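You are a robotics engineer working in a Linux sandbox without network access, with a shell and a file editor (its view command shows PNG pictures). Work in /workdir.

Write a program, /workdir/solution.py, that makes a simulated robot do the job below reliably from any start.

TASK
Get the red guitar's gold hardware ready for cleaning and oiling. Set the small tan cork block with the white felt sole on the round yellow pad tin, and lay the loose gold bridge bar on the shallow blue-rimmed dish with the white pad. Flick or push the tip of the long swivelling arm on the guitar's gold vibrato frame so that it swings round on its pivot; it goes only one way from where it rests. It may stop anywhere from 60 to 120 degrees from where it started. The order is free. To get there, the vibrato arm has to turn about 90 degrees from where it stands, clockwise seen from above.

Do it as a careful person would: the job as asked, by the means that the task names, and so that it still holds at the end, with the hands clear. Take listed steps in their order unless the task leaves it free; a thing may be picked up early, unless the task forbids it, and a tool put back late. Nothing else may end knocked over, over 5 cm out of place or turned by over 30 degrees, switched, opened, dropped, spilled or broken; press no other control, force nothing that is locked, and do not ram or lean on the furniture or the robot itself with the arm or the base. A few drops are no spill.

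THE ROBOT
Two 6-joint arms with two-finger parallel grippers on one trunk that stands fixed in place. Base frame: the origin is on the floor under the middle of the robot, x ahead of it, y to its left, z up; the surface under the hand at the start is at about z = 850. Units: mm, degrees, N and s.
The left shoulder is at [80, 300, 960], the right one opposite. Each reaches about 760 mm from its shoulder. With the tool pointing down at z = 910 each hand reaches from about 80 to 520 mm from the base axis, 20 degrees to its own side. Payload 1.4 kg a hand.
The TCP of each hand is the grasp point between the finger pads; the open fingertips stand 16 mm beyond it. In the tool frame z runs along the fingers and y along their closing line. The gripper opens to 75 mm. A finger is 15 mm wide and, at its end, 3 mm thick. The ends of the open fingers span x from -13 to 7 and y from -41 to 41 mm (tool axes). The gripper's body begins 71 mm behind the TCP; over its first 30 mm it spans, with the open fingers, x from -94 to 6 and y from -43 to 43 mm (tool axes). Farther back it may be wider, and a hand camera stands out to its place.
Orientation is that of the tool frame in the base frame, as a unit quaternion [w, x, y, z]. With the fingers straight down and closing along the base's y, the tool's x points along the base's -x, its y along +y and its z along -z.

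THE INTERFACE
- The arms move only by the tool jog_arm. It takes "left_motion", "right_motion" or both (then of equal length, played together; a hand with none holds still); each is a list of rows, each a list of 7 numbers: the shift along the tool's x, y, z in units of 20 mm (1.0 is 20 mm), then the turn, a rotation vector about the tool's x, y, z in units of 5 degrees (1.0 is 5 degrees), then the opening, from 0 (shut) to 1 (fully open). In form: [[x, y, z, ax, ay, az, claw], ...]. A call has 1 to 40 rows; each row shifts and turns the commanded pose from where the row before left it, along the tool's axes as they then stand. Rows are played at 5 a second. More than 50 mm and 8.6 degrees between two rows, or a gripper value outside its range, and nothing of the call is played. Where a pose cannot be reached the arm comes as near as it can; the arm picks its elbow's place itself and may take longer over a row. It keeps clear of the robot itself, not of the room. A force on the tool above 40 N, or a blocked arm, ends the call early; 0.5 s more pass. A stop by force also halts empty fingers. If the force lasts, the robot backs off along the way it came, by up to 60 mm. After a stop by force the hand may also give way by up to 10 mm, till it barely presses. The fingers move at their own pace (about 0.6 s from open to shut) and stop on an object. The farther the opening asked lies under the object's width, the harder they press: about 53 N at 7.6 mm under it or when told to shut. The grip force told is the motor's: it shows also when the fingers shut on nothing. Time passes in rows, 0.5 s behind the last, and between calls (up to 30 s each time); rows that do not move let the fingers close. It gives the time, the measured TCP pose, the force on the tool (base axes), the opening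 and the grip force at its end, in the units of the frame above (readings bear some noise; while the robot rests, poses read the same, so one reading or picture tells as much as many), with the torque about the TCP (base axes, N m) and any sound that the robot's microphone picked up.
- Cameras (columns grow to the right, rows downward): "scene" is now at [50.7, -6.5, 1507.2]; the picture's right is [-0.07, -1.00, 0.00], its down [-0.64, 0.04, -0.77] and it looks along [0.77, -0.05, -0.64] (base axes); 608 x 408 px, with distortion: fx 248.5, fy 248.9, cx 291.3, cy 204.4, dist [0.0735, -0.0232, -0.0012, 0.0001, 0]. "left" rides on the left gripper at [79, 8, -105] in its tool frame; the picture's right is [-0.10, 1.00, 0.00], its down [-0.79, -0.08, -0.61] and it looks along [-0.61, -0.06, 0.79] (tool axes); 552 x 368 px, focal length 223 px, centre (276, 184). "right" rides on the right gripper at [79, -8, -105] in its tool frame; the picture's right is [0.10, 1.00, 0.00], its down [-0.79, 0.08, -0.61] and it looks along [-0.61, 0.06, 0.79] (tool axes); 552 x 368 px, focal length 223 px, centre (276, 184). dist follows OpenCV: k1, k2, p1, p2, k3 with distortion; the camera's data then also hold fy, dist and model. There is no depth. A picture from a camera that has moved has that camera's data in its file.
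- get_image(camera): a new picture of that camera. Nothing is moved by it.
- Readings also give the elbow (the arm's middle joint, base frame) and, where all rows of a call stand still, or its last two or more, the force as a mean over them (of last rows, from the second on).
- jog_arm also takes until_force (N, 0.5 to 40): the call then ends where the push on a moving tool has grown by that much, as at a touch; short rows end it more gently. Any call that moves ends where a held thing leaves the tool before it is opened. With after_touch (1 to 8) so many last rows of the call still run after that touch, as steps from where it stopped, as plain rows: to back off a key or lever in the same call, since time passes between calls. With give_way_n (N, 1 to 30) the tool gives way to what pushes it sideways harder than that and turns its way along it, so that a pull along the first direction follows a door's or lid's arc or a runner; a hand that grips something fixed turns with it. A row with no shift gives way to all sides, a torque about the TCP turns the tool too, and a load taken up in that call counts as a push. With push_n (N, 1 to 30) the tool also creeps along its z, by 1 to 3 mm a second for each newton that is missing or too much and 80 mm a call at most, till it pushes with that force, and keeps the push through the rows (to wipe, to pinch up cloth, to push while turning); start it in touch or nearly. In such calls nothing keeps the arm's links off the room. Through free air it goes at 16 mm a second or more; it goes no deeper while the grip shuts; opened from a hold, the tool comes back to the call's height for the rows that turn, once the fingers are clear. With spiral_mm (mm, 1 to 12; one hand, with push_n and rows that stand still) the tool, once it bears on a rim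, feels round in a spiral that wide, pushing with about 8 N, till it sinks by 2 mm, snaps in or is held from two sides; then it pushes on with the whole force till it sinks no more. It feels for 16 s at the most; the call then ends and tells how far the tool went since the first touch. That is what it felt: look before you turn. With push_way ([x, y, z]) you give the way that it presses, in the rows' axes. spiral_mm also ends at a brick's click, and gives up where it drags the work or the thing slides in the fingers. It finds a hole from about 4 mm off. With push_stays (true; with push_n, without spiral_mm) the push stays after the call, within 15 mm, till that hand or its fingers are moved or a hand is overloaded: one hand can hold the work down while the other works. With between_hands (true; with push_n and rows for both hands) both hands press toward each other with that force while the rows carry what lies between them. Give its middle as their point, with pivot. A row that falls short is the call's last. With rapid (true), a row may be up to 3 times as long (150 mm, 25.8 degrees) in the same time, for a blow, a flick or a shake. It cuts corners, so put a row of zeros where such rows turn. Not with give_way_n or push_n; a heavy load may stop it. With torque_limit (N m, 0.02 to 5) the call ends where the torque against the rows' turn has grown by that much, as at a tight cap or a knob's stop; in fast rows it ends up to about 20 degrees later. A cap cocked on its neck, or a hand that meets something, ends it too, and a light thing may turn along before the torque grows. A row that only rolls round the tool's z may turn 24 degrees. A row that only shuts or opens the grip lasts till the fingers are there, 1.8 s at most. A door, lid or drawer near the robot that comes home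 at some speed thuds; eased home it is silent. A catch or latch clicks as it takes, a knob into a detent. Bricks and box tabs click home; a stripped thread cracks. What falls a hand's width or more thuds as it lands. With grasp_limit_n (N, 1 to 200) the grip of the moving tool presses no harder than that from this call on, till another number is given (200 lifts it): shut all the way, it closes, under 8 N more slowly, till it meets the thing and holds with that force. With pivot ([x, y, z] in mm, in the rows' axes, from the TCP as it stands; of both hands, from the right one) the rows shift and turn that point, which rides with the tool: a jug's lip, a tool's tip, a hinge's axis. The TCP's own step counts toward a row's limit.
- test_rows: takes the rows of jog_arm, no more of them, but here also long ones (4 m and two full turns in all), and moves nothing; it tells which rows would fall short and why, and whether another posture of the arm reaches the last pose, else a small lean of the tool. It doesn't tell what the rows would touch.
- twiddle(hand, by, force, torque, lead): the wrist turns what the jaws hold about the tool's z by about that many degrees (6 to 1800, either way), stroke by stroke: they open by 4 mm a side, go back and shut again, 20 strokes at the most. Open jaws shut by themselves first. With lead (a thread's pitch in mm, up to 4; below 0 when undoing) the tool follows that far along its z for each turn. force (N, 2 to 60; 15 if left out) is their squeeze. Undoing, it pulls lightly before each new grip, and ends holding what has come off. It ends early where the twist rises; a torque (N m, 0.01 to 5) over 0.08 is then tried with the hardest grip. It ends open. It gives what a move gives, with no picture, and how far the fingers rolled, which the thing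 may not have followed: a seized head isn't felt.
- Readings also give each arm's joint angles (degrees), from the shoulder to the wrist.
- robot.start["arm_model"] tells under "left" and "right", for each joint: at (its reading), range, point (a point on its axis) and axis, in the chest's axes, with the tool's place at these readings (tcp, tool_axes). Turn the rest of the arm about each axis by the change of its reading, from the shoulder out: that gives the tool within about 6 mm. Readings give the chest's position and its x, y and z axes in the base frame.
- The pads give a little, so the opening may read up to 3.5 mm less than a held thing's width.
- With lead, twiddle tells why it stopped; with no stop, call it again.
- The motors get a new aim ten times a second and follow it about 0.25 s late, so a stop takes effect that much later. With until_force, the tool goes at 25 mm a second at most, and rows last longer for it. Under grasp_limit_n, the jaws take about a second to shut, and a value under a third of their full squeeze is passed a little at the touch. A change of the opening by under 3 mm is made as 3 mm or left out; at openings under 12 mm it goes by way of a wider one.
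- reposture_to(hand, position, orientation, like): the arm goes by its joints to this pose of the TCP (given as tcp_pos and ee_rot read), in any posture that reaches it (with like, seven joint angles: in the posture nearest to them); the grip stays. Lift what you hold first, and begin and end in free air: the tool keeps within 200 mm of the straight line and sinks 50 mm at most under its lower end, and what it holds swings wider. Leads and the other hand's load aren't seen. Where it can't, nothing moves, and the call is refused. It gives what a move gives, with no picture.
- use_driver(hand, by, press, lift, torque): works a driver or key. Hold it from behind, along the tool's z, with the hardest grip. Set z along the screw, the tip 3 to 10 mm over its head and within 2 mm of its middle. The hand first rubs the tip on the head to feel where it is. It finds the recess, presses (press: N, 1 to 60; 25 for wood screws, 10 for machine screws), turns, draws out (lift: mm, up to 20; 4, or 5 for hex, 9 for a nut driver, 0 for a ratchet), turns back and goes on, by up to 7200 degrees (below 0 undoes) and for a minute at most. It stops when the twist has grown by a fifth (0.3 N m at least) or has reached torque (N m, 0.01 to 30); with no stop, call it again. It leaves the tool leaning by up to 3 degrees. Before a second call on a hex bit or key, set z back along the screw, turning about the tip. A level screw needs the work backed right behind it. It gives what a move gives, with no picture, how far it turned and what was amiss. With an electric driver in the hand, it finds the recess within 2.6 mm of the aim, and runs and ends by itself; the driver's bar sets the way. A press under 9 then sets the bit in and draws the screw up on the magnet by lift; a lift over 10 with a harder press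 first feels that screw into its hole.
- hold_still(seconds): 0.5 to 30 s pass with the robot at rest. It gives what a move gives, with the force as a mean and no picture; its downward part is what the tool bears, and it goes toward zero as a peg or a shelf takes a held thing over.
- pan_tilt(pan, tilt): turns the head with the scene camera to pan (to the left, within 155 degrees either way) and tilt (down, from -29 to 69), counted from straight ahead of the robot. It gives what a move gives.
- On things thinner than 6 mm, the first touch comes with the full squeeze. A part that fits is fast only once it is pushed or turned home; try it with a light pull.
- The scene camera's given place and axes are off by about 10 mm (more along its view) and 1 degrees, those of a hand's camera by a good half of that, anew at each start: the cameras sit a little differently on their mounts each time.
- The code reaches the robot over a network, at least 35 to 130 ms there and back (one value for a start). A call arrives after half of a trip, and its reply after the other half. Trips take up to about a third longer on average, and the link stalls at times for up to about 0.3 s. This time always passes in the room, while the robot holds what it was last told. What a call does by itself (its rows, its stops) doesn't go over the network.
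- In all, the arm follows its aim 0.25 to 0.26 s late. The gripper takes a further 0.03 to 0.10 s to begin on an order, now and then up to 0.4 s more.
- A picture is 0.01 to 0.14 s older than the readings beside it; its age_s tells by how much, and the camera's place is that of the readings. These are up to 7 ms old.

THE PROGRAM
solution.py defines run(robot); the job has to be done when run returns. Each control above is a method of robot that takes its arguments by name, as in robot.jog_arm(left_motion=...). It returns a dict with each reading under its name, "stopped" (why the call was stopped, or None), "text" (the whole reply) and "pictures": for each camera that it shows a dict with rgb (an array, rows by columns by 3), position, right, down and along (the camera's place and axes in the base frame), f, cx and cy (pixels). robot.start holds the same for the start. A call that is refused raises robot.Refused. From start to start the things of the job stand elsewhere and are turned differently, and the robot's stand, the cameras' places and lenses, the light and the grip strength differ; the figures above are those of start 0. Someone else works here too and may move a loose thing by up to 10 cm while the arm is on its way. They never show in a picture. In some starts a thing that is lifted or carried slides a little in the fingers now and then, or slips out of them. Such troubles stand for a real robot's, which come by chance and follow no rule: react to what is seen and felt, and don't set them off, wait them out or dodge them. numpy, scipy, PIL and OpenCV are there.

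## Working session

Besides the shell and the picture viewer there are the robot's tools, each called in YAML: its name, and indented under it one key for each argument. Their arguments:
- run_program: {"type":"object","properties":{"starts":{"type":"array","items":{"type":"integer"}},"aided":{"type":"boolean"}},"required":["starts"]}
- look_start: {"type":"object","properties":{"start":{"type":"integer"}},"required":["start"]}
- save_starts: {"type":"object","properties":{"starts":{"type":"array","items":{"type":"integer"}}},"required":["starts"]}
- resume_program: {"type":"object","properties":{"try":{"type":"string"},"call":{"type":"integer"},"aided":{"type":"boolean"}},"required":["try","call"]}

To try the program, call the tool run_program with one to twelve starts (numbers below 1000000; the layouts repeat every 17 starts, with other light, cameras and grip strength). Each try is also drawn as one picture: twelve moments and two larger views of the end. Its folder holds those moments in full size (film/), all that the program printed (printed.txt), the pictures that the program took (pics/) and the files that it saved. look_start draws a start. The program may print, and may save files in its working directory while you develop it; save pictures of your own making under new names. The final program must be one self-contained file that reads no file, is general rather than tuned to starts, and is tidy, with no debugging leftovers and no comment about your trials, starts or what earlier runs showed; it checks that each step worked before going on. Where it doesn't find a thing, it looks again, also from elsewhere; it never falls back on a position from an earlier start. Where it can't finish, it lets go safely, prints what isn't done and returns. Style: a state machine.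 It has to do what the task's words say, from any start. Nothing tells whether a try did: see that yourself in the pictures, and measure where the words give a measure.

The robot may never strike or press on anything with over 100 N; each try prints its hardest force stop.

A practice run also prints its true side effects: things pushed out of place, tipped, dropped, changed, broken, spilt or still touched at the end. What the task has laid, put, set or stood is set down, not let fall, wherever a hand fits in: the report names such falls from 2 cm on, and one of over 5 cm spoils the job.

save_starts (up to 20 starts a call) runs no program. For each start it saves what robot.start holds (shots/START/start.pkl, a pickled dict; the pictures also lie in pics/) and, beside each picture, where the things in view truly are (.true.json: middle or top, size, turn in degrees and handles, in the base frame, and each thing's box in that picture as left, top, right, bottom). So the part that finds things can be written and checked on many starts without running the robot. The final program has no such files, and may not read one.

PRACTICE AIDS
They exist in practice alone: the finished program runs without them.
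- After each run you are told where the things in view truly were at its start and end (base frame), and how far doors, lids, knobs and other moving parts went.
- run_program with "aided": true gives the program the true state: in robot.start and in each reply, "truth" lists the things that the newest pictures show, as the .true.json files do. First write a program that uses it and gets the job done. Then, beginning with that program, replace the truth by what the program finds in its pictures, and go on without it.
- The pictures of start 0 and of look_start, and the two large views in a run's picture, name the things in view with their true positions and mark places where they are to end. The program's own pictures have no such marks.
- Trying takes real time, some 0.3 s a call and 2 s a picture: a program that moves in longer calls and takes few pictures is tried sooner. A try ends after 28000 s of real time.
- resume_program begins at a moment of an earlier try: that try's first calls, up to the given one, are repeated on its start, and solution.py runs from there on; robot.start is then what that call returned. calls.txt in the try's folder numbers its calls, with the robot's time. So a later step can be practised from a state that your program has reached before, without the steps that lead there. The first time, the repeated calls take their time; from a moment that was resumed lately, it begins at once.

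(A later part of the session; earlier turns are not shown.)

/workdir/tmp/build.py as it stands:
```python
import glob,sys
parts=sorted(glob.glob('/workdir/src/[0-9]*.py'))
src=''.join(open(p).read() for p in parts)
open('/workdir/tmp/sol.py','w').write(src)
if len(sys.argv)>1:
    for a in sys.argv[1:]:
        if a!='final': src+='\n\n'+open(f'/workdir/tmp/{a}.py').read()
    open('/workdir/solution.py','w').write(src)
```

View /workdir/tmp/s1.png

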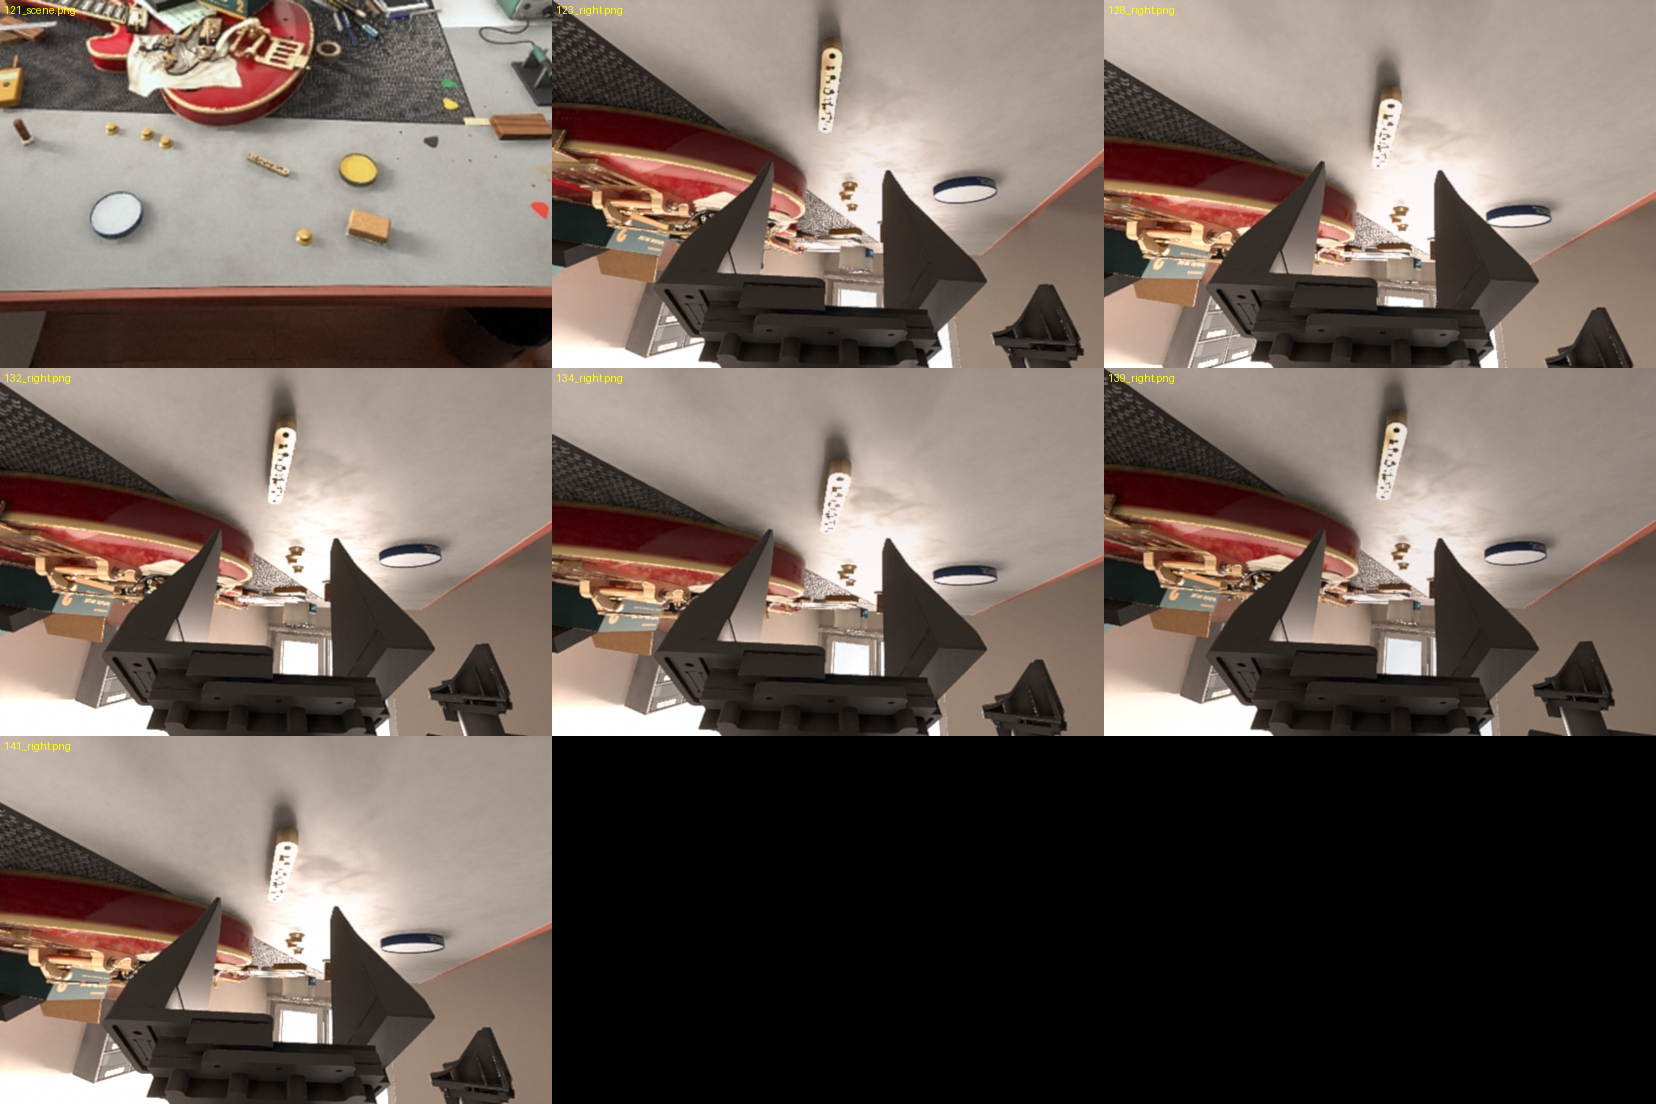

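```bash
cd /workdir/tmp; python3 build.py hook; cat ../src/15_view.py; cat ../src/30_arm.py
```

```text
# ---------------------------------------------------------------------------- pictures

@dataclass
class Tints:
    """A picture's colours against its plain grey, with some allowance for overexposure."""
    red: np.ndarray     # log of red over green
    yellow: np.ndarray  # log of green over blue
    bright: np.ndarray  # log of green
    warmth: np.ndarray  # saturation toward orange
    hue: np.ndarray     # of warm colours: 0 is red brown, 0.25 tan and 0.7 yellow
    patch: np.ndarray   # a square of pixels that spans about 20 mm at the working distance


class View:
    """One picture. Its pose is the corrected one, set by the calibration."""

    def __init__(self, camera, picture, opening=None):
        self.camera, self.opening = camera, opening
        self.rgb = np.ascontiguousarray(picture["rgb"][..., :3], np.uint8)
        self.shape = self.rgb.shape[:2]
        self.focal = np.array([picture["f"], picture.get("fy") or picture["f"]], float)
        self.centre = np.array([picture["cx"], picture["cy"]], float) - 0.5
        dist = picture.get("dist")
        self.dist = np.zeros(5) if dist is None else np.array(dist, float)
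        axes = np.array([picture["right"], picture["down"], picture["along"]], float).T
        self.told = shift(*picture["position"])
        self.told[:3, :3] = Rotation.from_matrix(axes).as_matrix()
        self.pose = self.told
        self.joints = self.tool = None
        self.play = np.zeros(6)
        self.clear = np.ones(self.shape, bool)

    @cached_property
    def tints(self):
        levels = np.log(cv2.GaussianBlur(self.rgb.astype(np.float32), (0, 0), 0.6) + 10.0)
        tints = np.dstack([-np.diff(levels, axis=2), levels[..., 1]])
        plain = (self.clear & (np.abs(tints[..., :2]).max(2) < 0.3)
                 & (self.rgb.min(2) > 60) & (self.rgb.max(2) < 250))
        grey = np.median(tints[plain], axis=0) if plain.any() else np.float32([0.0, 0.0, 5.0])
        red, yellow, bright = np.moveaxis(tints - grey, 2, 0)
        red_glare, glare, _ = np.moveaxis(ramp(levels, np.log(225.0), np.log(255.0)), 2, 0)
        warmth = yellow + 0.5 * red
        hue = (yellow - red) / np.maximum(warmth, 0.2)
        return Tints(red, yellow, bright + 0.5 * glare, warmth,
                     hue - 0.5 * red_glare * np.clip(hue - 0.25, 0.0, 0.8),
                     np.ones((31, 31) if self.camera in HANDS else (7, 7), np.uint8))

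    def score(self, look):
        """How much each pixel has a look, from 0 to 1; NaN where it is hidden."""
        return np.where(self.clear, look(self.tints), np.nan).astype(np.float32)

    def project(self, points):
        """Pixels of points in the base frame; those behind the camera land far outside."""
        local = (np.asarray(points, float) - self.pose[:3, 3]) @ self.pose[:3, :3]
        flat = np.clip(local[..., :2] / np.maximum(local[..., 2:], 1e-3), -8.0, 8.0)
        if self.dist.any():
            x, y = flat[..., 0], flat[..., 1]
            k1, k2, p1, p2, k3 = self.dist
            r2 = np.minimum(x * x + y * y, 2.5)
            gain = 1 + r2 * (k1 + r2 * (k2 + r2 * k3))
            flat = np.stack([x * gain + 2 * p1 * x * y + p2 * (r2 + 2 * x * x),
                             y * gain + 2 * p2 * x * y + p1 * (r2 + 2 * y * y)], -1)
        return flat * self.focal + self.centre

    def rays(self, pixels):
        """Undistorted image-plane coordinates of pixels."""
        matrix = np.eye(3)
        matrix[[0, 1], [0, 1]], matrix[:2, 2] = self.focal, self.centre
        return cv2.undistortPoints(pixels.reshape(-1, 1, 2), matrix, self.dist).reshape(-1, 2)

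    def covered_by(self, hulls, margin):
        """The pixels that convex bodies cover, with a margin."""
        covered = np.zeros(self.shape, np.uint8)
        for hull in hulls:
            corners = cv2.convexHull(self.project(hull).round().astype(np.int32))
            cv2.fillConvexPoly(covered, corners, 1)
            cv2.polylines(covered, [corners], True, 1, 2 * margin)
        return covered > 0

    def outline(self, hull, count):
        """Evenly spread pixels on the outline of a convex body, and the outward normals."""
        corners = cv2.convexHull(self.project(hull).astype(np.float32))[:, 0]
        sides = np.concatenate([corners[1:], corners[:1]]) - corners
        lengths = np.hypot(sides[:, 0], sides[:, 1]) + 1e-6
        ends = np.cumsum(lengths)
        along = (np.arange(count) + 0.5) / count * ends[-1]
        side = np.searchsorted(ends, along)
        way = sides[side] / lengths[side, None]
        return (corners[side] + way * (along - ends[side] + lengths[side])[:, None],
                way[:, ::-1] * (1.0, -1.0))


def sample(image, pixels):
    """An image's values at pixels (rows by columns by 2); NaN outside of it."""
    return cv2.remap(image, pixels.astype(np.float32), None, cv2.INTER_LINEAR,
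                     borderMode=cv2.BORDER_CONSTANT, borderValue=np.nan)


def edge_contrast(view, score, parts, pose, width=1.0):
    """How much higher a score is just inside a shape's outlines than just outside of them.

    A part is a convex hull and a number of probes, negative for a hole. There is one value
    for each probe, NaN where it is hidden.
    """
    probes = [view.outline(apply(pose, hull), abs(count)) for hull, count in parts]
    pixels = np.concatenate([at for at, _ in probes])
    normals = np.concatenate([out * np.sign(count) for (_, out), (_, count) in zip(probes, parts)])
    offsets = width * np.array([-2.0, -0.8, 0.8, 2.0])[:, None, None]
    values = sample(score, pixels + offsets * normals)
    return (values[0] + values[1] - values[2] - values[3]) / 2


def climb(merit, start, steps, widths=(3.0, 1.6, 1.0, 1.0, 1.0)):
    """Maximise merit(values, probe width) by a pattern search with halving steps."""
    best, moves = np.array(start, float), np.diag(np.array(steps, float))
    moves = moves[np.flatnonzero(steps)]
    moves = np.concatenate([moves, [a + sign * b for a, b in itertools.combinations(moves, 2)
                                    for sign in (1, -1)] or moves[:0]])
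    for width in widths:
        value = merit(best, width)
        for _ in range(12):
            before = value
            for move in np.concatenate([moves, -moves]):
                tried = merit(best + move, width)
                if tried > value:
                    best, value = best + move, tried
            if value == before:
                break
        moves = moves / 2
    return best


FINGER_ENDS = [(np.r_[box((-4.0, 6.5), (37.5, 40.0), (15.0,)),
                      box((-21.0, 5.7), (37.5, 44.8), (-6.0,))] * (1, side, 1), 60)
               for side in (-1.0, 1.0)]


def find_fingers(view, tool):
    """The shift, in the tool's axes, at which the open fingers show in a hand picture."""
    darkness = -np.log(cv2.cvtColor(view.rgb, cv2.COLOR_RGB2GRAY).astype(np.float32) + 10.0)

    def merit(offset, width):
        contrast = edge_contrast(view, darkness, FINGER_ENDS, tool @ shift(*offset), width)
        return np.nanmean(np.tanh(contrast))

    grid = [(x, y, 0.0) for x in range(-20, 21, 4) for y in range(-16, 17, 4)]
    offset = climb(merit, max(grid, key=lambda guess: merit(guess, 3.0)), (2.0, 2.0, 2.0))
    return offset, merit(offset, 1.0)


# ---------------------------------------------------------------------------- arms

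class Arm:
    """Moves one arm between true poses."""

    LAG = np.array([0.2, 0.65, 0.45, 0.45, 0.3, 0.4])   # how far friction holds each joint back
    MOST_LEAD = np.array([1.2, 1.5, 1.2, 1.5, 3.0, 1.0])

    def __init__(self, robot, hand, calibration):
        self.robot, self.hand, self.calibration = robot, hand, calibration
        self.reply = robot.start
        self.command = read_pose(robot.start, hand)
        self.opening = FULL_OPENING

    @property
    def reading(self):
        return read_pose(self.reply, self.hand)

    @property
    def pose(self):
        return self.calibration.true_of(self.hand, self.reading)

    @property
    def width(self):
        return self.reply[self.hand + "_gripper_width"]

    def read_joints(self, pose):
        """The joints as they read at a true pose."""
        return inverse(self.hand, self.calibration.reading_of(self.hand, pose))

    def margin(self, pose):
        """Degrees to the nearest joint limit, for the true joints and the read ones."""
        return min(joint_margin(inverse(self.hand, pose)), joint_margin(self.read_joints(pose)))

    def _play(self, commands):
        """Play one row for each commanded pose; False if the arm was stopped on the way."""
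        for first in range(0, len(commands), 40):
            poses = [self.command] + commands[first:first + 40]
            rows = [(step_between(a, b) / [20, 20, 20, 5, 5, 5]).tolist()
                    + [self.opening / FULL_OPENING] for a, b in zip(poses, poses[1:])]
            self.reply = self.robot.jog_arm(**{self.hand + "_motion": rows})
            if self.reply["stopped"] or "out of reach" in self.reply["text"]:
                self.command = self.reading
                return False
            self.command = poses[-1]
        return True

    def _commands(self, path):
        """Commanded joints for a path of read joints; each joint is led by its lag."""
        lead = inverse(self.hand, self.command) - path[0]
        most = np.clip(np.abs(lead), self.LAG, self.MOST_LEAD)
        low, high = np.where(lead < 0, -most, -self.LAG), np.where(lead > 0, most, self.LAG)
        commands = [path[0] + lead]
        for before, joints in zip(path, path[1:]):
            lead = np.clip(lead + 4.0 * (joints - before), low, high)
            commands.append(np.clip(joints + lead, JOINT_LOW, JOINT_HIGH))
        return np.array(commands)

    def move(self, *poses, stride=40.0):
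        """Pass through poses by the joints, at most stride mm a row.

        A nearly straight elbow is moved slowly, as the hand would swing otherwise.
        """
        corners = [inverse(self.hand, self.reading)] + [
            np.clip(self.read_joints(pose), JOINT_LOW, JOINT_HIGH) for pose in poses]
        path = self._commands(np.concatenate(
            [np.linspace(a, b, 8, endpoint=False) for a, b in zip(corners, corners[1:])]
            + [corners[-1:]]))
        tools = [forward(self.hand, joints) for joints in path]
        steps = np.array([step_between(a, b) for a, b in zip(tools, tools[1:])])
        true_tools = [self.calibration.true_of(self.hand, tool) for tool in tools]
        elbow = np.minimum(path[:, 2], [inverse(self.hand, tool)[2] for tool in true_tools])
        rows = np.max([np.linalg.norm(steps[:, :3], axis=1) / stride,
                       np.linalg.norm(steps[:, 3:], axis=1) / 7.5,
                       np.abs(np.diff(elbow)) / np.maximum((elbow[1:] - 8.0) / 7.0, 1.0)], axis=0)
        clock = np.r_[0.0, np.cumsum(rows + 1e-6)]
        ticks = np.linspace(0.0, clock[-1], int(np.ceil(clock[-1])) + 1)[1:]
        joints = np.array([np.interp(ticks, clock, column) for column in path.T]).T
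        return self._play([forward(self.hand, q) for q in joints])

    def travel(self, pose):
        """Go to a pose in free air, keeping the TCP high on the way."""
        way = []
        if gap(pose, self.pose) > 60.0:
            for joints in np.linspace(inverse(self.hand, self.pose), inverse(self.hand, pose), 6)[1:-1]:
                tcp = forward(self.hand, joints)[:3, 3]
                reach = np.linalg.norm((tcp - arm_base(self.hand))[:2])
                joints[1] -= np.degrees(max(0.0, TRAVEL_Z - tcp[2]) / reach)
                way.append(forward(self.hand, joints))
        return self.move(*way, pose)

    def miss(self, pose):
        return np.linalg.norm((pose - self.pose)[:3, 3])

    def settle(self, pose, tolerance=2.0, tries=4, stride=8.0):
        """Move to a pose until the tool is close to it; returns the rest in mm."""
        for _ in range(tries):
            if self.miss(pose) < tolerance or not self.move(pose, stride=stride):
                break
        return self.miss(pose)

    def grip(self, opening):
        """Open or shut the fingers and wait for them, with the arm at ease where it is."""
        self.opening = opening
        at_ease = self.reading @ pose_from(0.3 * step_between(self.reading, self.command))
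        return self._play([at_ease] * 3)

    def look(self):
        picture = self.robot.get_image(camera=self.hand)["pictures"][self.hand]
        return self.calibration.correct(View(self.hand, picture, self.width))
```

run_program:
  starts: [99355,95776]
  aided: true

```text
start 99355: the program ran to its end; ended at 271 s after 204 calls; force stops 0; side effects: none; picture: runs/025_start99355/film.png
truly, at the start (base frame, mm): felt polishing block middle [410.0, -169.0, 864.0], turned -109.0 degrees; oil pad tin middle [526.0, -173.0, 856.0], turned 56.0 degrees; gold guitar bridge middle [541.0, -16.0, 857.0], turned -121.0 degrees; alcohol pad dish middle [443.0, 230.0, 856.0], turned -61.0 degrees; vibrato arm middle [813.0, -21.0, 942.0], turned to 0.0 degrees (shut 0.0, open 130.0); guitar pick middle [448.0, -450.0, 851.0], turned -90.0 degrees; guitar pick middle [596.0, -321.0, 851.0], turned 40.0 degrees; gold control knob middle [400.0, -70.0, 857.0], turned -90.0 degrees; gold control knob middle [598.0, 172.0, 857.0], turned -90.0 degrees; gold control knob middle [635.0, 280.0, 857.0], turned -90.0 degrees; gold control knob middle [620.0, 210.0, 857.0], turned -90.0 degrees; soldering block middle [620.0, -485.0, 859.0], turned -90.0 degrees; guitar pick middle [692.0, -379.0, 853.0], turned 110.0 degrees; tone link middle [747.0, 148.0, 905.0]; neck tone pot middle [762.0, 177.0, 914.0], turned -118.0 degrees; meter key middle [742.0, 508.0, 875.0], slid to -0.0 (shut 0.0, open 2.0)
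truly, at the end (base frame, mm): felt polishing block middle [525.0, -174.0, 875.0], turned -134.0 degrees; oil pad tin middle [526.0, -173.0, 856.0], turned 56.0 degrees; gold guitar bridge middle [541.0, -16.0, 857.0], turned -121.0 degrees; alcohol pad dish middle [443.0, 230.0, 856.0], turned -61.0 degrees; vibrato arm middle [822.0, 44.0, 942.0], turned to 81.5 degrees (shut 0.0, open 130.0); guitar pick middle [448.0, -450.0, 851.0], turned -90.0 degrees; felt oil dauber middle [610.0, 430.0, 877.0], turned -55.0 degrees; guitar pick middle [596.0, -321.0, 851.0], turned 40.0 degrees; soldering block middle [620.0, -485.0, 859.0], turned -90.0 degrees; gold control knob middle [635.0, 280.0, 857.0], turned -90.0 degrees; gold control knob middle [400.0, -70.0, 857.0], turned -90.0 degrees; gold control knob middle [620.0, 210.0, 857.0], turned -90.0 degrees; guitar pick middle [692.0, -379.0, 853.0], turned 110.0 degrees; gold control knob middle [598.0, 172.0, 857.0], turned -90.0 degrees; brass wool tip cleaner middle [650.0, -670.0, 863.0], turned -90.0 degrees; guitar pick middle [750.0, -397.0, 853.0], turned -15.0 degrees
truly, parts that move: vibrato arm turns from 0 (shut) to 130 (open) degrees: 0 at the start, 0 to 81.5 on the way, 81.5 at the end; meter key slides from 0 (shut) to 2 (open) mm: -0 at the start, -0 to -0 on the way, -0 at the end; neck tone pot shaft turns from 0 (shut) to 300 (open) degrees: 95 at the start, 95 to 95 on the way, 95 at the end; bridge tone pot shaft turns from 0 (shut) to 300 (open) degrees: 205 at the start, 205 to 205 on the way, 205 at the end; vibrato rocker turns from -2 (shut) to 12 (open) degrees: -0 at the start, -0 to 0.2 on the way, 0.2 at the end; bridge volume pot shaft turns from 0 (shut) to 300 (open) degrees: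 260 at the start, 260 to 260 on the way, 260 at the end
Not done: the bridge bar is not on the dish.
CaSuChAiPuGaSuChAiPuGaSuChReGrReGrReGrReGrReGrReGrReGrReGrReGrReGrReGrReGrReSuChReGrCaPlSuChFi t 270.9 swing 83

start 95776: the program ran to its end; ended at 246 s after 174 calls; force stops 0; side effects: none; picture: runs/025_start95776/film.png
truly, at the start (base frame, mm): felt polishing block middle [540.0, 106.0, 864.0], turned 92.0 degrees; oil pad tin middle [458.0, -89.0, 856.0], turned -154.0 degrees; gold guitar bridge middle [432.0, 303.0, 857.0], turned -131.0 degrees; alcohol pad dish middle [445.0, 413.0, 856.0], turned 144.0 degrees; vibrato arm middle [813.0, 179.0, 942.0], turned to 0.0 degrees (shut 0.0, open 130.0); guitar pick middle [448.0, -250.0, 851.0], turned -90.0 degrees; gold control knob middle [400.0, 130.0, 857.0], turned -90.0 degrees; gold control knob middle [598.0, 372.0, 857.0], turned -90.0 degrees; soldering block middle [620.0, -285.0, 859.0], turned -90.0 degrees; guitar pick middle [596.0, -121.0, 851.0], turned 40.0 degrees; brass wool tip cleaner middle [650.0, -470.0, 863.0], turned -90.0 degrees; guitar pick middle [692.0, -179.0, 853.0], turned 110.0 degrees; soldering iron middle [719.0, -370.0, 898.0], turned 180.0 degrees; tone link middle [747.0, 348.0, 905.0]; iron stand middle [745.0, -370.0, 878.0], turned -90.0 degrees; copper earth claw middle [595.0, -605.0, 854.0], turned -65.0 degrees
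truly, at the end (base frame, mm): felt polishing block middle [469.0, -132.0, 875.0], turned 103.0 degrees; oil pad tin middle [474.0, -134.0, 856.0], turned -144.0 degrees; gold guitar bridge middle [444.0, 412.0, 868.0], turned -120.0 degrees; alcohol pad dish middle [445.0, 413.0, 856.0], turned 144.0 degrees; vibrato arm middle [826.0, 246.0, 942.0], turned to 86.6 degrees (shut 0.0, open 130.0); guitar pick middle [448.0, -250.0, 851.0], turned -90.0 degrees; gold control knob middle [598.0, 372.0, 857.0], turned -90.0 degrees; gold control knob middle [620.0, 410.0, 857.0], turned -90.0 degrees; gold control knob middle [400.0, 130.0, 857.0], turned -90.0 degrees; gold control knob middle [635.0, 480.0, 857.0], turned -90.0 degrees; soldering block middle [620.0, -285.0, 859.0], turned -90.0 degrees; brass wool tip cleaner middle [650.0, -470.0, 863.0], turned -90.0 degrees; copper earth claw middle [595.0, -605.0, 854.0], turned -65.0 degrees; felt oil dauber middle [610.0, 630.0, 877.0], turned -55.0 degrees; copper earth claw middle [655.0, -600.0, 854.0], turned 70.0 degrees; copper earth claw middle [625.0, -660.0, 854.0], turned -140.0 degrees
truly, parts that move: vibrato arm turns from 0 (shut) to 130 (open) degrees: 0 at the start, 0 to 86.6 on the way, 86.6 at the end; vibrato rocker turns from -2 (shut) to 12 (open) degrees: -0 at the start, -0.1 to 0.5 on the way, 0.2 at the end; bridge volume pot shaft turns from 0 (shut) to 300 (open) degrees: 260 at the start, 260 to 260 on the way, 260 at the end; bridge tone pot shaft turns from 0 (shut) to 300 (open) degrees: 205 at the start, 205 to 205 on the way, 205 at the end; neck tone pot shaft turns from 0 (shut) to 300 (open) degrees: 95 at the start, 95 to 95 on the way, 95 at the end
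CaSuChAiPuGaSuChAiPuGaSuChReGrCaPlSuChReGrCaPlSuChReReGrCaPlSuChFi t 246.3 swing 87
```

```bash
cd /workdir; grep -n "^REACH" runs/025_start99355/log.txt | head -3; awk '/^REACH/{c++} c>=1 && c<=4' runs/025_start99355/log.txt | cut -c1-200 | head -70
```

```text
181:REACH call 107 t 159.2 cpu 28
195:REACH call 113 t 168.7 cpu 29
209:REACH call 119 t 174.8 cpu 30
REACH call 107 t 159.2 cpu 28
  plan bridge bar ('right', np.float64(2.0), 12.0, 'tilt 35', '[400.   4. 850.] 75')
   mv 108 r [537.4 -15.7 924. ] err [0.2 2.8 0.3] rot [ 0.2 -0.2 -0.2] e 42/48 F [-6.1 -4.3 -2. ] w 74.7
  view 26 right
  find bridge bar [540.7 -17.6 850. ] 60 c 0.65 v 1.00
  find bridge bar [499.1 247.1 861.5] -74 c 0.12 v 0.63
GRASP call 109 t 163.7 cpu 29
   mv 110 r [539.  -21.  891.1] err [ 0.8  0.7 -0. ] rot [-0.2 -0.3 -0.1] e 48/54 F [0.9 1.  2.2] w 74.7
  settle [ 0.8  0.7 -0. ]
  view 27 right
  find bridge bar [539.4 -20.5 850. ] 61 c 0.36 v 1.00
  find bridge bar [485.8 245.2 861.5] 85 c 0.04 v 0.37
   mv 112 r [538.  -22.  933.7] err [-1.  -1.  -4.9] rot [-0.4  0.4 -0.1] e 38/45 F [-5.9 -2.3 -4. ] w 74.7
  grip 75.0 -> 74.7 0.0 [537.1 -22.4 934.7]
REACH call 113 t 168.7 cpu 29
  plan bridge bar ('right', np.float64(2.0), 12.0, 'tilt 35', '[400.   4. 850.] 75')
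   mv 114 r [537.1 -21.4 920.4] err [-1.2  0.4 -3.3] rot [0.1 0.2 0.2] e 42/49 F [10.3  4.7  2.3] w 74.7
  view 28 right
  find bridge bar [540.7 -16.  850. ] 60 c 0.49 v 1.00
  find bridge bar [484.5 199.9 861.5] 34 c 0.01 v 0.72
GRASP call 115 t 169.8 cpu 30
   mv 116 r [538.8 -20.8 890.7] err [ 0.5 -0.6 -0.4] rot [ 0.3 -0.1  0.2] e 48/54 F [1.  0.5 1.9] w 74.7
  settle [ 0.5 -0.6 -0.4]
  view 29 right
  find bridge bar [539. -19. 850.] 61 c 0.37 v 1.00
  find bridge bar [479.3 248.5 861.5] 89 c 0.02 v 0.42
   mv 118 r [538.3 -21.5 934.5] err [-0.6 -0.7 -4.1] rot [-0.3  0.2 -0.1] e 38/45 F [-1.3  0.9 -2.8] w 74.7
  grip 75.0 -> 74.7 0.0 [537.2 -21.8 933.5]
REACH call 119 t 174.8 cpu 30
  plan bridge bar ('right', np.float64(2.0), 12.0, 'tilt 35', '[400.   4. 850.] 75')
   mv 120 r [540.2 -18.3 928. ] err [1.9 1.8 4.4] rot [ 0.2 -0.5 -0.3] e 39/46 F [4.1 1.4 2.4] w 74.7
  view 30 right
  find bridge bar [540.1 -15.7 850. ] 60 c 0.54 v 1.00
  find bridge bar [498.8 249.9 861.5] 88 c 0.14 v 0.60
GRASP call 121 t 175.9 cpu 31
   mv 122 r [535.7 -21.1 883.7] err [-2.1 -1.2 -7.5] rot [-0.2  0.4  0.4] e 49/55 F [3.6 1.7 1.4] w 74.7
   mv 123 r [538.7 -19.6 893.4] err [0.9 0.3 2.3] rot [ 0.1  0.1 -0.1] e 47/53 F [-5.5 -2.1 -2.5] w 74.7
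  settle [0.9 0.3 2.3]
  view 31 right
  find bridge bar [539.5 -15.  850. ] 62 c 0.34 v 1.00
  find bridge bar [471.8 247.6 861.5] 91 c 0.01 v 0.57
   mv 125 r [538.7 -19.4 936.6] err [-0.   0.2 -2.1] rot [ 0.1  0.3 -0.1] e 36/43 F [-3.4 -2.7 -2.7] w 74.7
  grip 75.0 -> 74.7 0.0 [538.5 -20.1 936.4]
REACH call 126 t 181.8 cpu 31
  plan bridge bar ('right', np.float64(2.0), 12.0, 'tilt 35', '[400.   4. 850.] 75')
   mv 127 r [537.3 -20.3 920.3] err [-0.5 -0.5 -3.4] rot [-0.1  0.5  0.1] e 40/47 F [ 2.2  0.3 -0.1] w 74.7
  view 32 right
  find bridge bar [540.6 -15.9 850. ] 60 c 0.50 v 1.00
  find bridge bar [472.8 286.6 861.5] -71 c 0.03 v 0.80
GRASP call 128 t 183.0 cpu 32
   mv 129 r [539.6 -18.8 891.1] err [1.3 1.2 0. ] rot [-0.1 -0.5  0.1] e 48/54 F [3.1 0.6 2.2] w 74.7
  settle [1.3 1.2 0. ]
  view 33 right
  find bridge bar [539.2 -19.4 850. ] 60 c 0.33 v 1.00
  find bridge bar [468.4 266.3 861.5] 84 c 0.01 v 0.72
   mv 131 r [539.4 -19.7 936.6] err [-0.1 -0.8 -2. ] rot [-0.2  0.3  0.1] e 36/44 F [-2.2 -1.1 -2.9] w 74.7
  grip 75.0 -> 74.7 0.0 [538.9 -19.5 937.8]
```

```bash
cd /workdir; awk '/^REACH/{c++} c>=2' runs/025_start95776/log.txt | cut -c1-190 | head -150
```

```text
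REACH call 125 t 173.0 cpu 29
  plan cork block ('left', np.float64(2.8), 36.0, 'tilt 35', '[457.1 -88.6 861.5] 120')
   mv 126 l [538.2 108.7 934.4] err [-1.8 -1.1  4.3] rot [0.3 0.1 0.1] e 33/20 F [-3.2  1.4 -0.4] w 74.8
  view 30 left
  find cork block [543.2 103.7 850. ] 92 c 0.79 v 1.00
  find cork block [472.1 -70.  861.5] 70 c 0.13 v 0.68
GRASP call 127 t 178.0 cpu 29
   mv 128 l [540.2 105.5 901.6] err [-2.9 -0.8 -3.5] rot [ 0.5  0.1 -0.5] e 32/17 F [-0.9  0.7 -1.7] w 74.8
   mv 129 l [536.6 108.9 893.5] err [ -6.5   2.5 -11.6] rot [ 2.5  0.9 -1.7] e 29/9 F [ 3.5 -1.5  1.3] w 74.8
   mv 130 l [544.8 105.  910.7] err [ 1.7 -1.4  5.5] rot [-0.7 -0.2  0.7] e 31/15 F [-7.1  1.2 -2. ] w 74.8
   mv 131 l [538.5 108.  897.7] err [-4.6  1.6 -7.5] rot [ 1.1  0.5 -1.1] e 32/16 F [-8.5  0.9 -2.1] w 74.8
  settle [-4.6  1.6 -7.5]
  view 31 left
  find cork block [546.4 102.9 850. ] 93 c 0.76 v 1.00
  find cork block [477.1 -67.4 861.5] 73 c 0.16 v 0.70
   mv 133 l [543.8 104.5 876.5] err [-2.5 -1.   1.3] rot [-0.1 -0.3 -0.1] e 39/27 F [-11.7   2.8  -2.1] w 55.7
   mv 134 l [547.4 106.8 878.4] err [1.1 1.4 3.2] rot [-0.4  0.1  0.2] e 37/25 F [-10.3   2.1  -1.1] w 55.7
   mv 135 l [546.3 103.9 875.5] err [-0.  -1.6  0.4] rot [ 0.2 -0.2 -0. ] e 37/24 F [-0.4  0.8  0.5] w 55.7
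  settle [-0.  -1.6  0.4]
  grip 0.0 -> 35.3 53.1 [546.5 103.8 875.2]
CARRY call 136 t 189.7 cpu 29
   mv 137 l [545.5 103.3 888.8] err [ -0.9  -0.5 -16.5] rot [ 1.1  0.6 -0.8] e 28/7 F [ 6.3 -1.2 -1.5] w 35.3
   mv 138 l [547.4 104.3 898.8] err [ 1.   0.5 -6.4] rot [ 0.3  0.  -0.2] e 28/6 F [-4.8  1.3 -0.6] w 35.3
  settle [ 1.   0.5 -6.4]
   mv 139 l [457.5 -90.3 905.1] err [ 0.8 -2.5 -0.1] rot [ 0.1  0.4 -0. ] e 48/42 F [-8.3  8.  -2.3] w 35.3
PLACE call 139 t 199.7 cpu 29
  view 32 left
  find pad tin [ 437.1 -108.6  850. ] 0 c 0.00 v 0.67
  find pad tin [ 337.1 -208.6  850. ] 0 c 0.00 v 1.00
  view 33 scene
  find pad tin [ 472.6 -131.2  850. ] 0 c 0.88 v 0.54
   mv 143 l [458.7 -90.4 885.4] err [ 2.  -2.7  2.1] rot [-0.1 -0.9 -0. ] e 54/48 F [ 3.8 -3.8  0.6] w 35.3
   mv 144 l [457.3 -90.2 885.3] err [ 0.6 -2.4  2.1] rot [-0.  -0.6  0.2] e 54/48 F [ 6.3 -4.1  0.2] w 35.3
   mv 145 l [458.  -88.1 884.6] err [ 1.3 -0.3  1.3] rot [-0.  -0.4  0.1] e 54/48 F [ 2.5 -2.5  2. ] w 35.3
  settle [ 1.3 -0.3  1.3]
   mv 146 l [461.  -90.6 884.3] err [ 3.  -2.5 10.5] rot [-0.3 -1.   0.2] e 54/49 F [ 1.5 -0.7  3.8] w 35.3
   mv 147 l [462.9 -92.7 884.2] err [ 4.9 -4.7 10.4] rot [-0.1 -2.1  0.3] e 55/49 F [ 3.9 -4.1  6.5] w 35.3
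  settle [ 4.9 -4.7 10.4]
  grip 56.0 -> 56.3 0.1 [459.8 -90.3 878.4]
   mv 149 l [460.6 -91.4 940.3] err [ 0.8 -1.2 -4.9] rot [-0.   0.5 -0.2] e 40/33 F [-2.3  2.  -1.4] w 56.3
  grip 75.0 -> 75.0 0.0 [460.8 -92.3 943. ]
SURVEY call 150 t 211.1 cpu 30
   mv 151 l [325.6 419.7 988.8] err [-4.4 -0.3 -1.2] rot [-0.1  0.6 -0.4] e 83/80 F [5.  2.4 2.5] w 75.0
  view 34 scene
  find cork block [456.5 -89.3 861.5] 129 c 0.83 v 1.00
  find cork block [464.1 -90.8 850. ] 127 c 0.80 v 1.00
  find cork block [456.5 -89.3 861.5] 129 c 0.83 v 1.00
  find pad tin [ 473.8 -133.7  850. ] 0 c 0.91 v 0.60
  find bridge bar [445.5 417.1 861.5] 59 c 0.87 v 1.00
  find dish [ 302.5 -211.1  850. ] 0 c 0.07 v 1.00
CHOOSE call 153 t 215.8 cpu 31
REACH call 153 t 215.8 cpu 31
  plan cork block ('right', np.float64(0.0), 36.0, 'tilt 0', '[ 473.8 -133.7  861.5] 120')
   mv 154 r [461.9 -90.3 930. ] err [-1.6 -0.2  1. ] rot [-0.3 -0.1  0. ] e 44/45 F [-9.7 -6.6 -3.8] w 75.0
  view 35 right
  find cork block [458.5 -90.1 850. ] 117 c 0.52 v 1.00
  find cork block [465.7 -95.2 861.5] 121 c 0.67 v 1.00
REACH call 155 t 221.4 cpu 31
  plan cork block ('right', np.float64(0.0), 36.0, 'tilt 0', '[ 473.8 -133.7  861.5] 105')
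   mv 156 r [459.8 -91.9 929.1] err [ 0.9 -0.9  0.1] rot [-0.1 -0.1 -0.4] e 43/44 F [-2.3 -0.7  0.6] w 75.0
  view 36 right
  find cork block [464.  -92.4 850. ] 124 c 0.49 v 1.00
  find cork block [460.8 -90.8 861.5] 124 c 0.72 v 1.00
GRASP call 157 t 227.5 cpu 31
   mv 158 r [465.7 -93.4 906.4] err [ 1.2 -0.1  2.4] rot [-0.3 -0.  -0.2] e 43/44 F [-0.8 -0.5  2. ] w 75.0
  settle [ 1.2 -0.1  2.4]
  view 37 right
  find cork block [464.2 -92.4 850. ] 125 c 0.47 v 1.00
  find cork block [460.  -91.  861.5] 124 c 0.74 v 1.00
   mv 160 r [462.5 -92.9 872.7] err [-2.3  0.4 -1.3] rot [ 0.3 -0.1 -0. ] e 50/51 F [2.1 0.  2.4] w 56.0
   mv 161 r [463.2 -94.3 873.2] err [-1.5 -1.1 -0.8] rot [ 0.5  0.1 -0.4] e 50/51 F [-4.8 -1.5 -1.2] w 56.0
   mv 162 r [464.7 -93.1 874.3] err [-0.   0.2  0.3] rot [ 0.1  0.1 -0.1] e 50/50 F [-2.  -0.8 -1.2] w 56.0
  settle [-0.   0.2  0.3]
  grip 0.0 -> 35.3 52.6 [465.1 -92.7 874.2]
CARRY call 163 t 233.9 cpu 31
   mv 164 r [462.1 -93.5 902.7] err [-3.  -0.8 -1.5] rot [ 0.6  0.2 -0.1] e 44/45 F [-0.3 -0.1 -2.8] w 35.3
  settle [-3.  -0.8 -1.5]
   mv 165 r [ 474.9 -134.6  903. ] err [ 0.3 -0.4 -1.2] rot [-0.  -0.2 -0. ] e 53/54 F [8.1 2.1 0.4] w 35.3
PLACE call 165 t 236.5 cpu 31
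  view 38 right
  find pad tin [ 471.8 -134.2  850. ] 0 c 0.68 v 0.33
   mv 167 r [ 472.6 -134.7  892.9] err [ 0.1  0.  -0.7] rot [ 0.2 -0.1 -0. ] e 56/57 F [6.2 1.8 0.1] w 35.3
  settle [ 0.1  0.  -0.7]
   mv 168 r [ 471.6 -135.3  884.4] err [-1.  -0.5  0.2] rot [0.1 0.2 0.2] e 58/59 F [5.  1.4 3.8] w 35.3
  settle [-1.  -0.5  0.2]
  grip 56.0 -> 56.3 0.1 [ 471.6 -135.3  884.6]
   mv 170 r [ 470.7 -135.3  944.3] err [-1.   0.   0.2] rot [ 0.4 -0.2 -0. ] e 51/52 F [-0.3 -0.1 -2. ] w 56.3
  grip 75.0 -> 75.0 0.2 [ 470.6 -134.4  944.1]
SURVEY call 171 t 242.8 cpu 32
   mv 172 r [ 329.  -422.9  992.9] err [-1.  -2.9  2.9] rot [ 0.  -0.3 -0.3] e 82/83 F [ 3.9 -2.   1.9] w 75.0
  view 39 scene
  find cork block [ 466.8 -131.7  861.5] 106 c 0.76 v 1.00
  find pad tin [412.2 128.4 850. ] 0 c 0.07 v 1.00
  find bridge bar [445.  416.2 861.5] 59 c 0.88 v 1.00
  find dish [ 313.6 -201.1  850. ] 0 c 0.07 v 1.00
CHOOSE call 174 t 246.3 cpu 32
FINISH call 174 t 246.3 cpu 32
END {'cork block': '[ 466.8 -131.7  861.5] 106', 'pad tin': '[ 471.8 -134.2  850. ] 0', 'bridge bar': '[445.  416.2 861.5] 59', 'dish': '[443.6 413.9 850. ] 0'}
```

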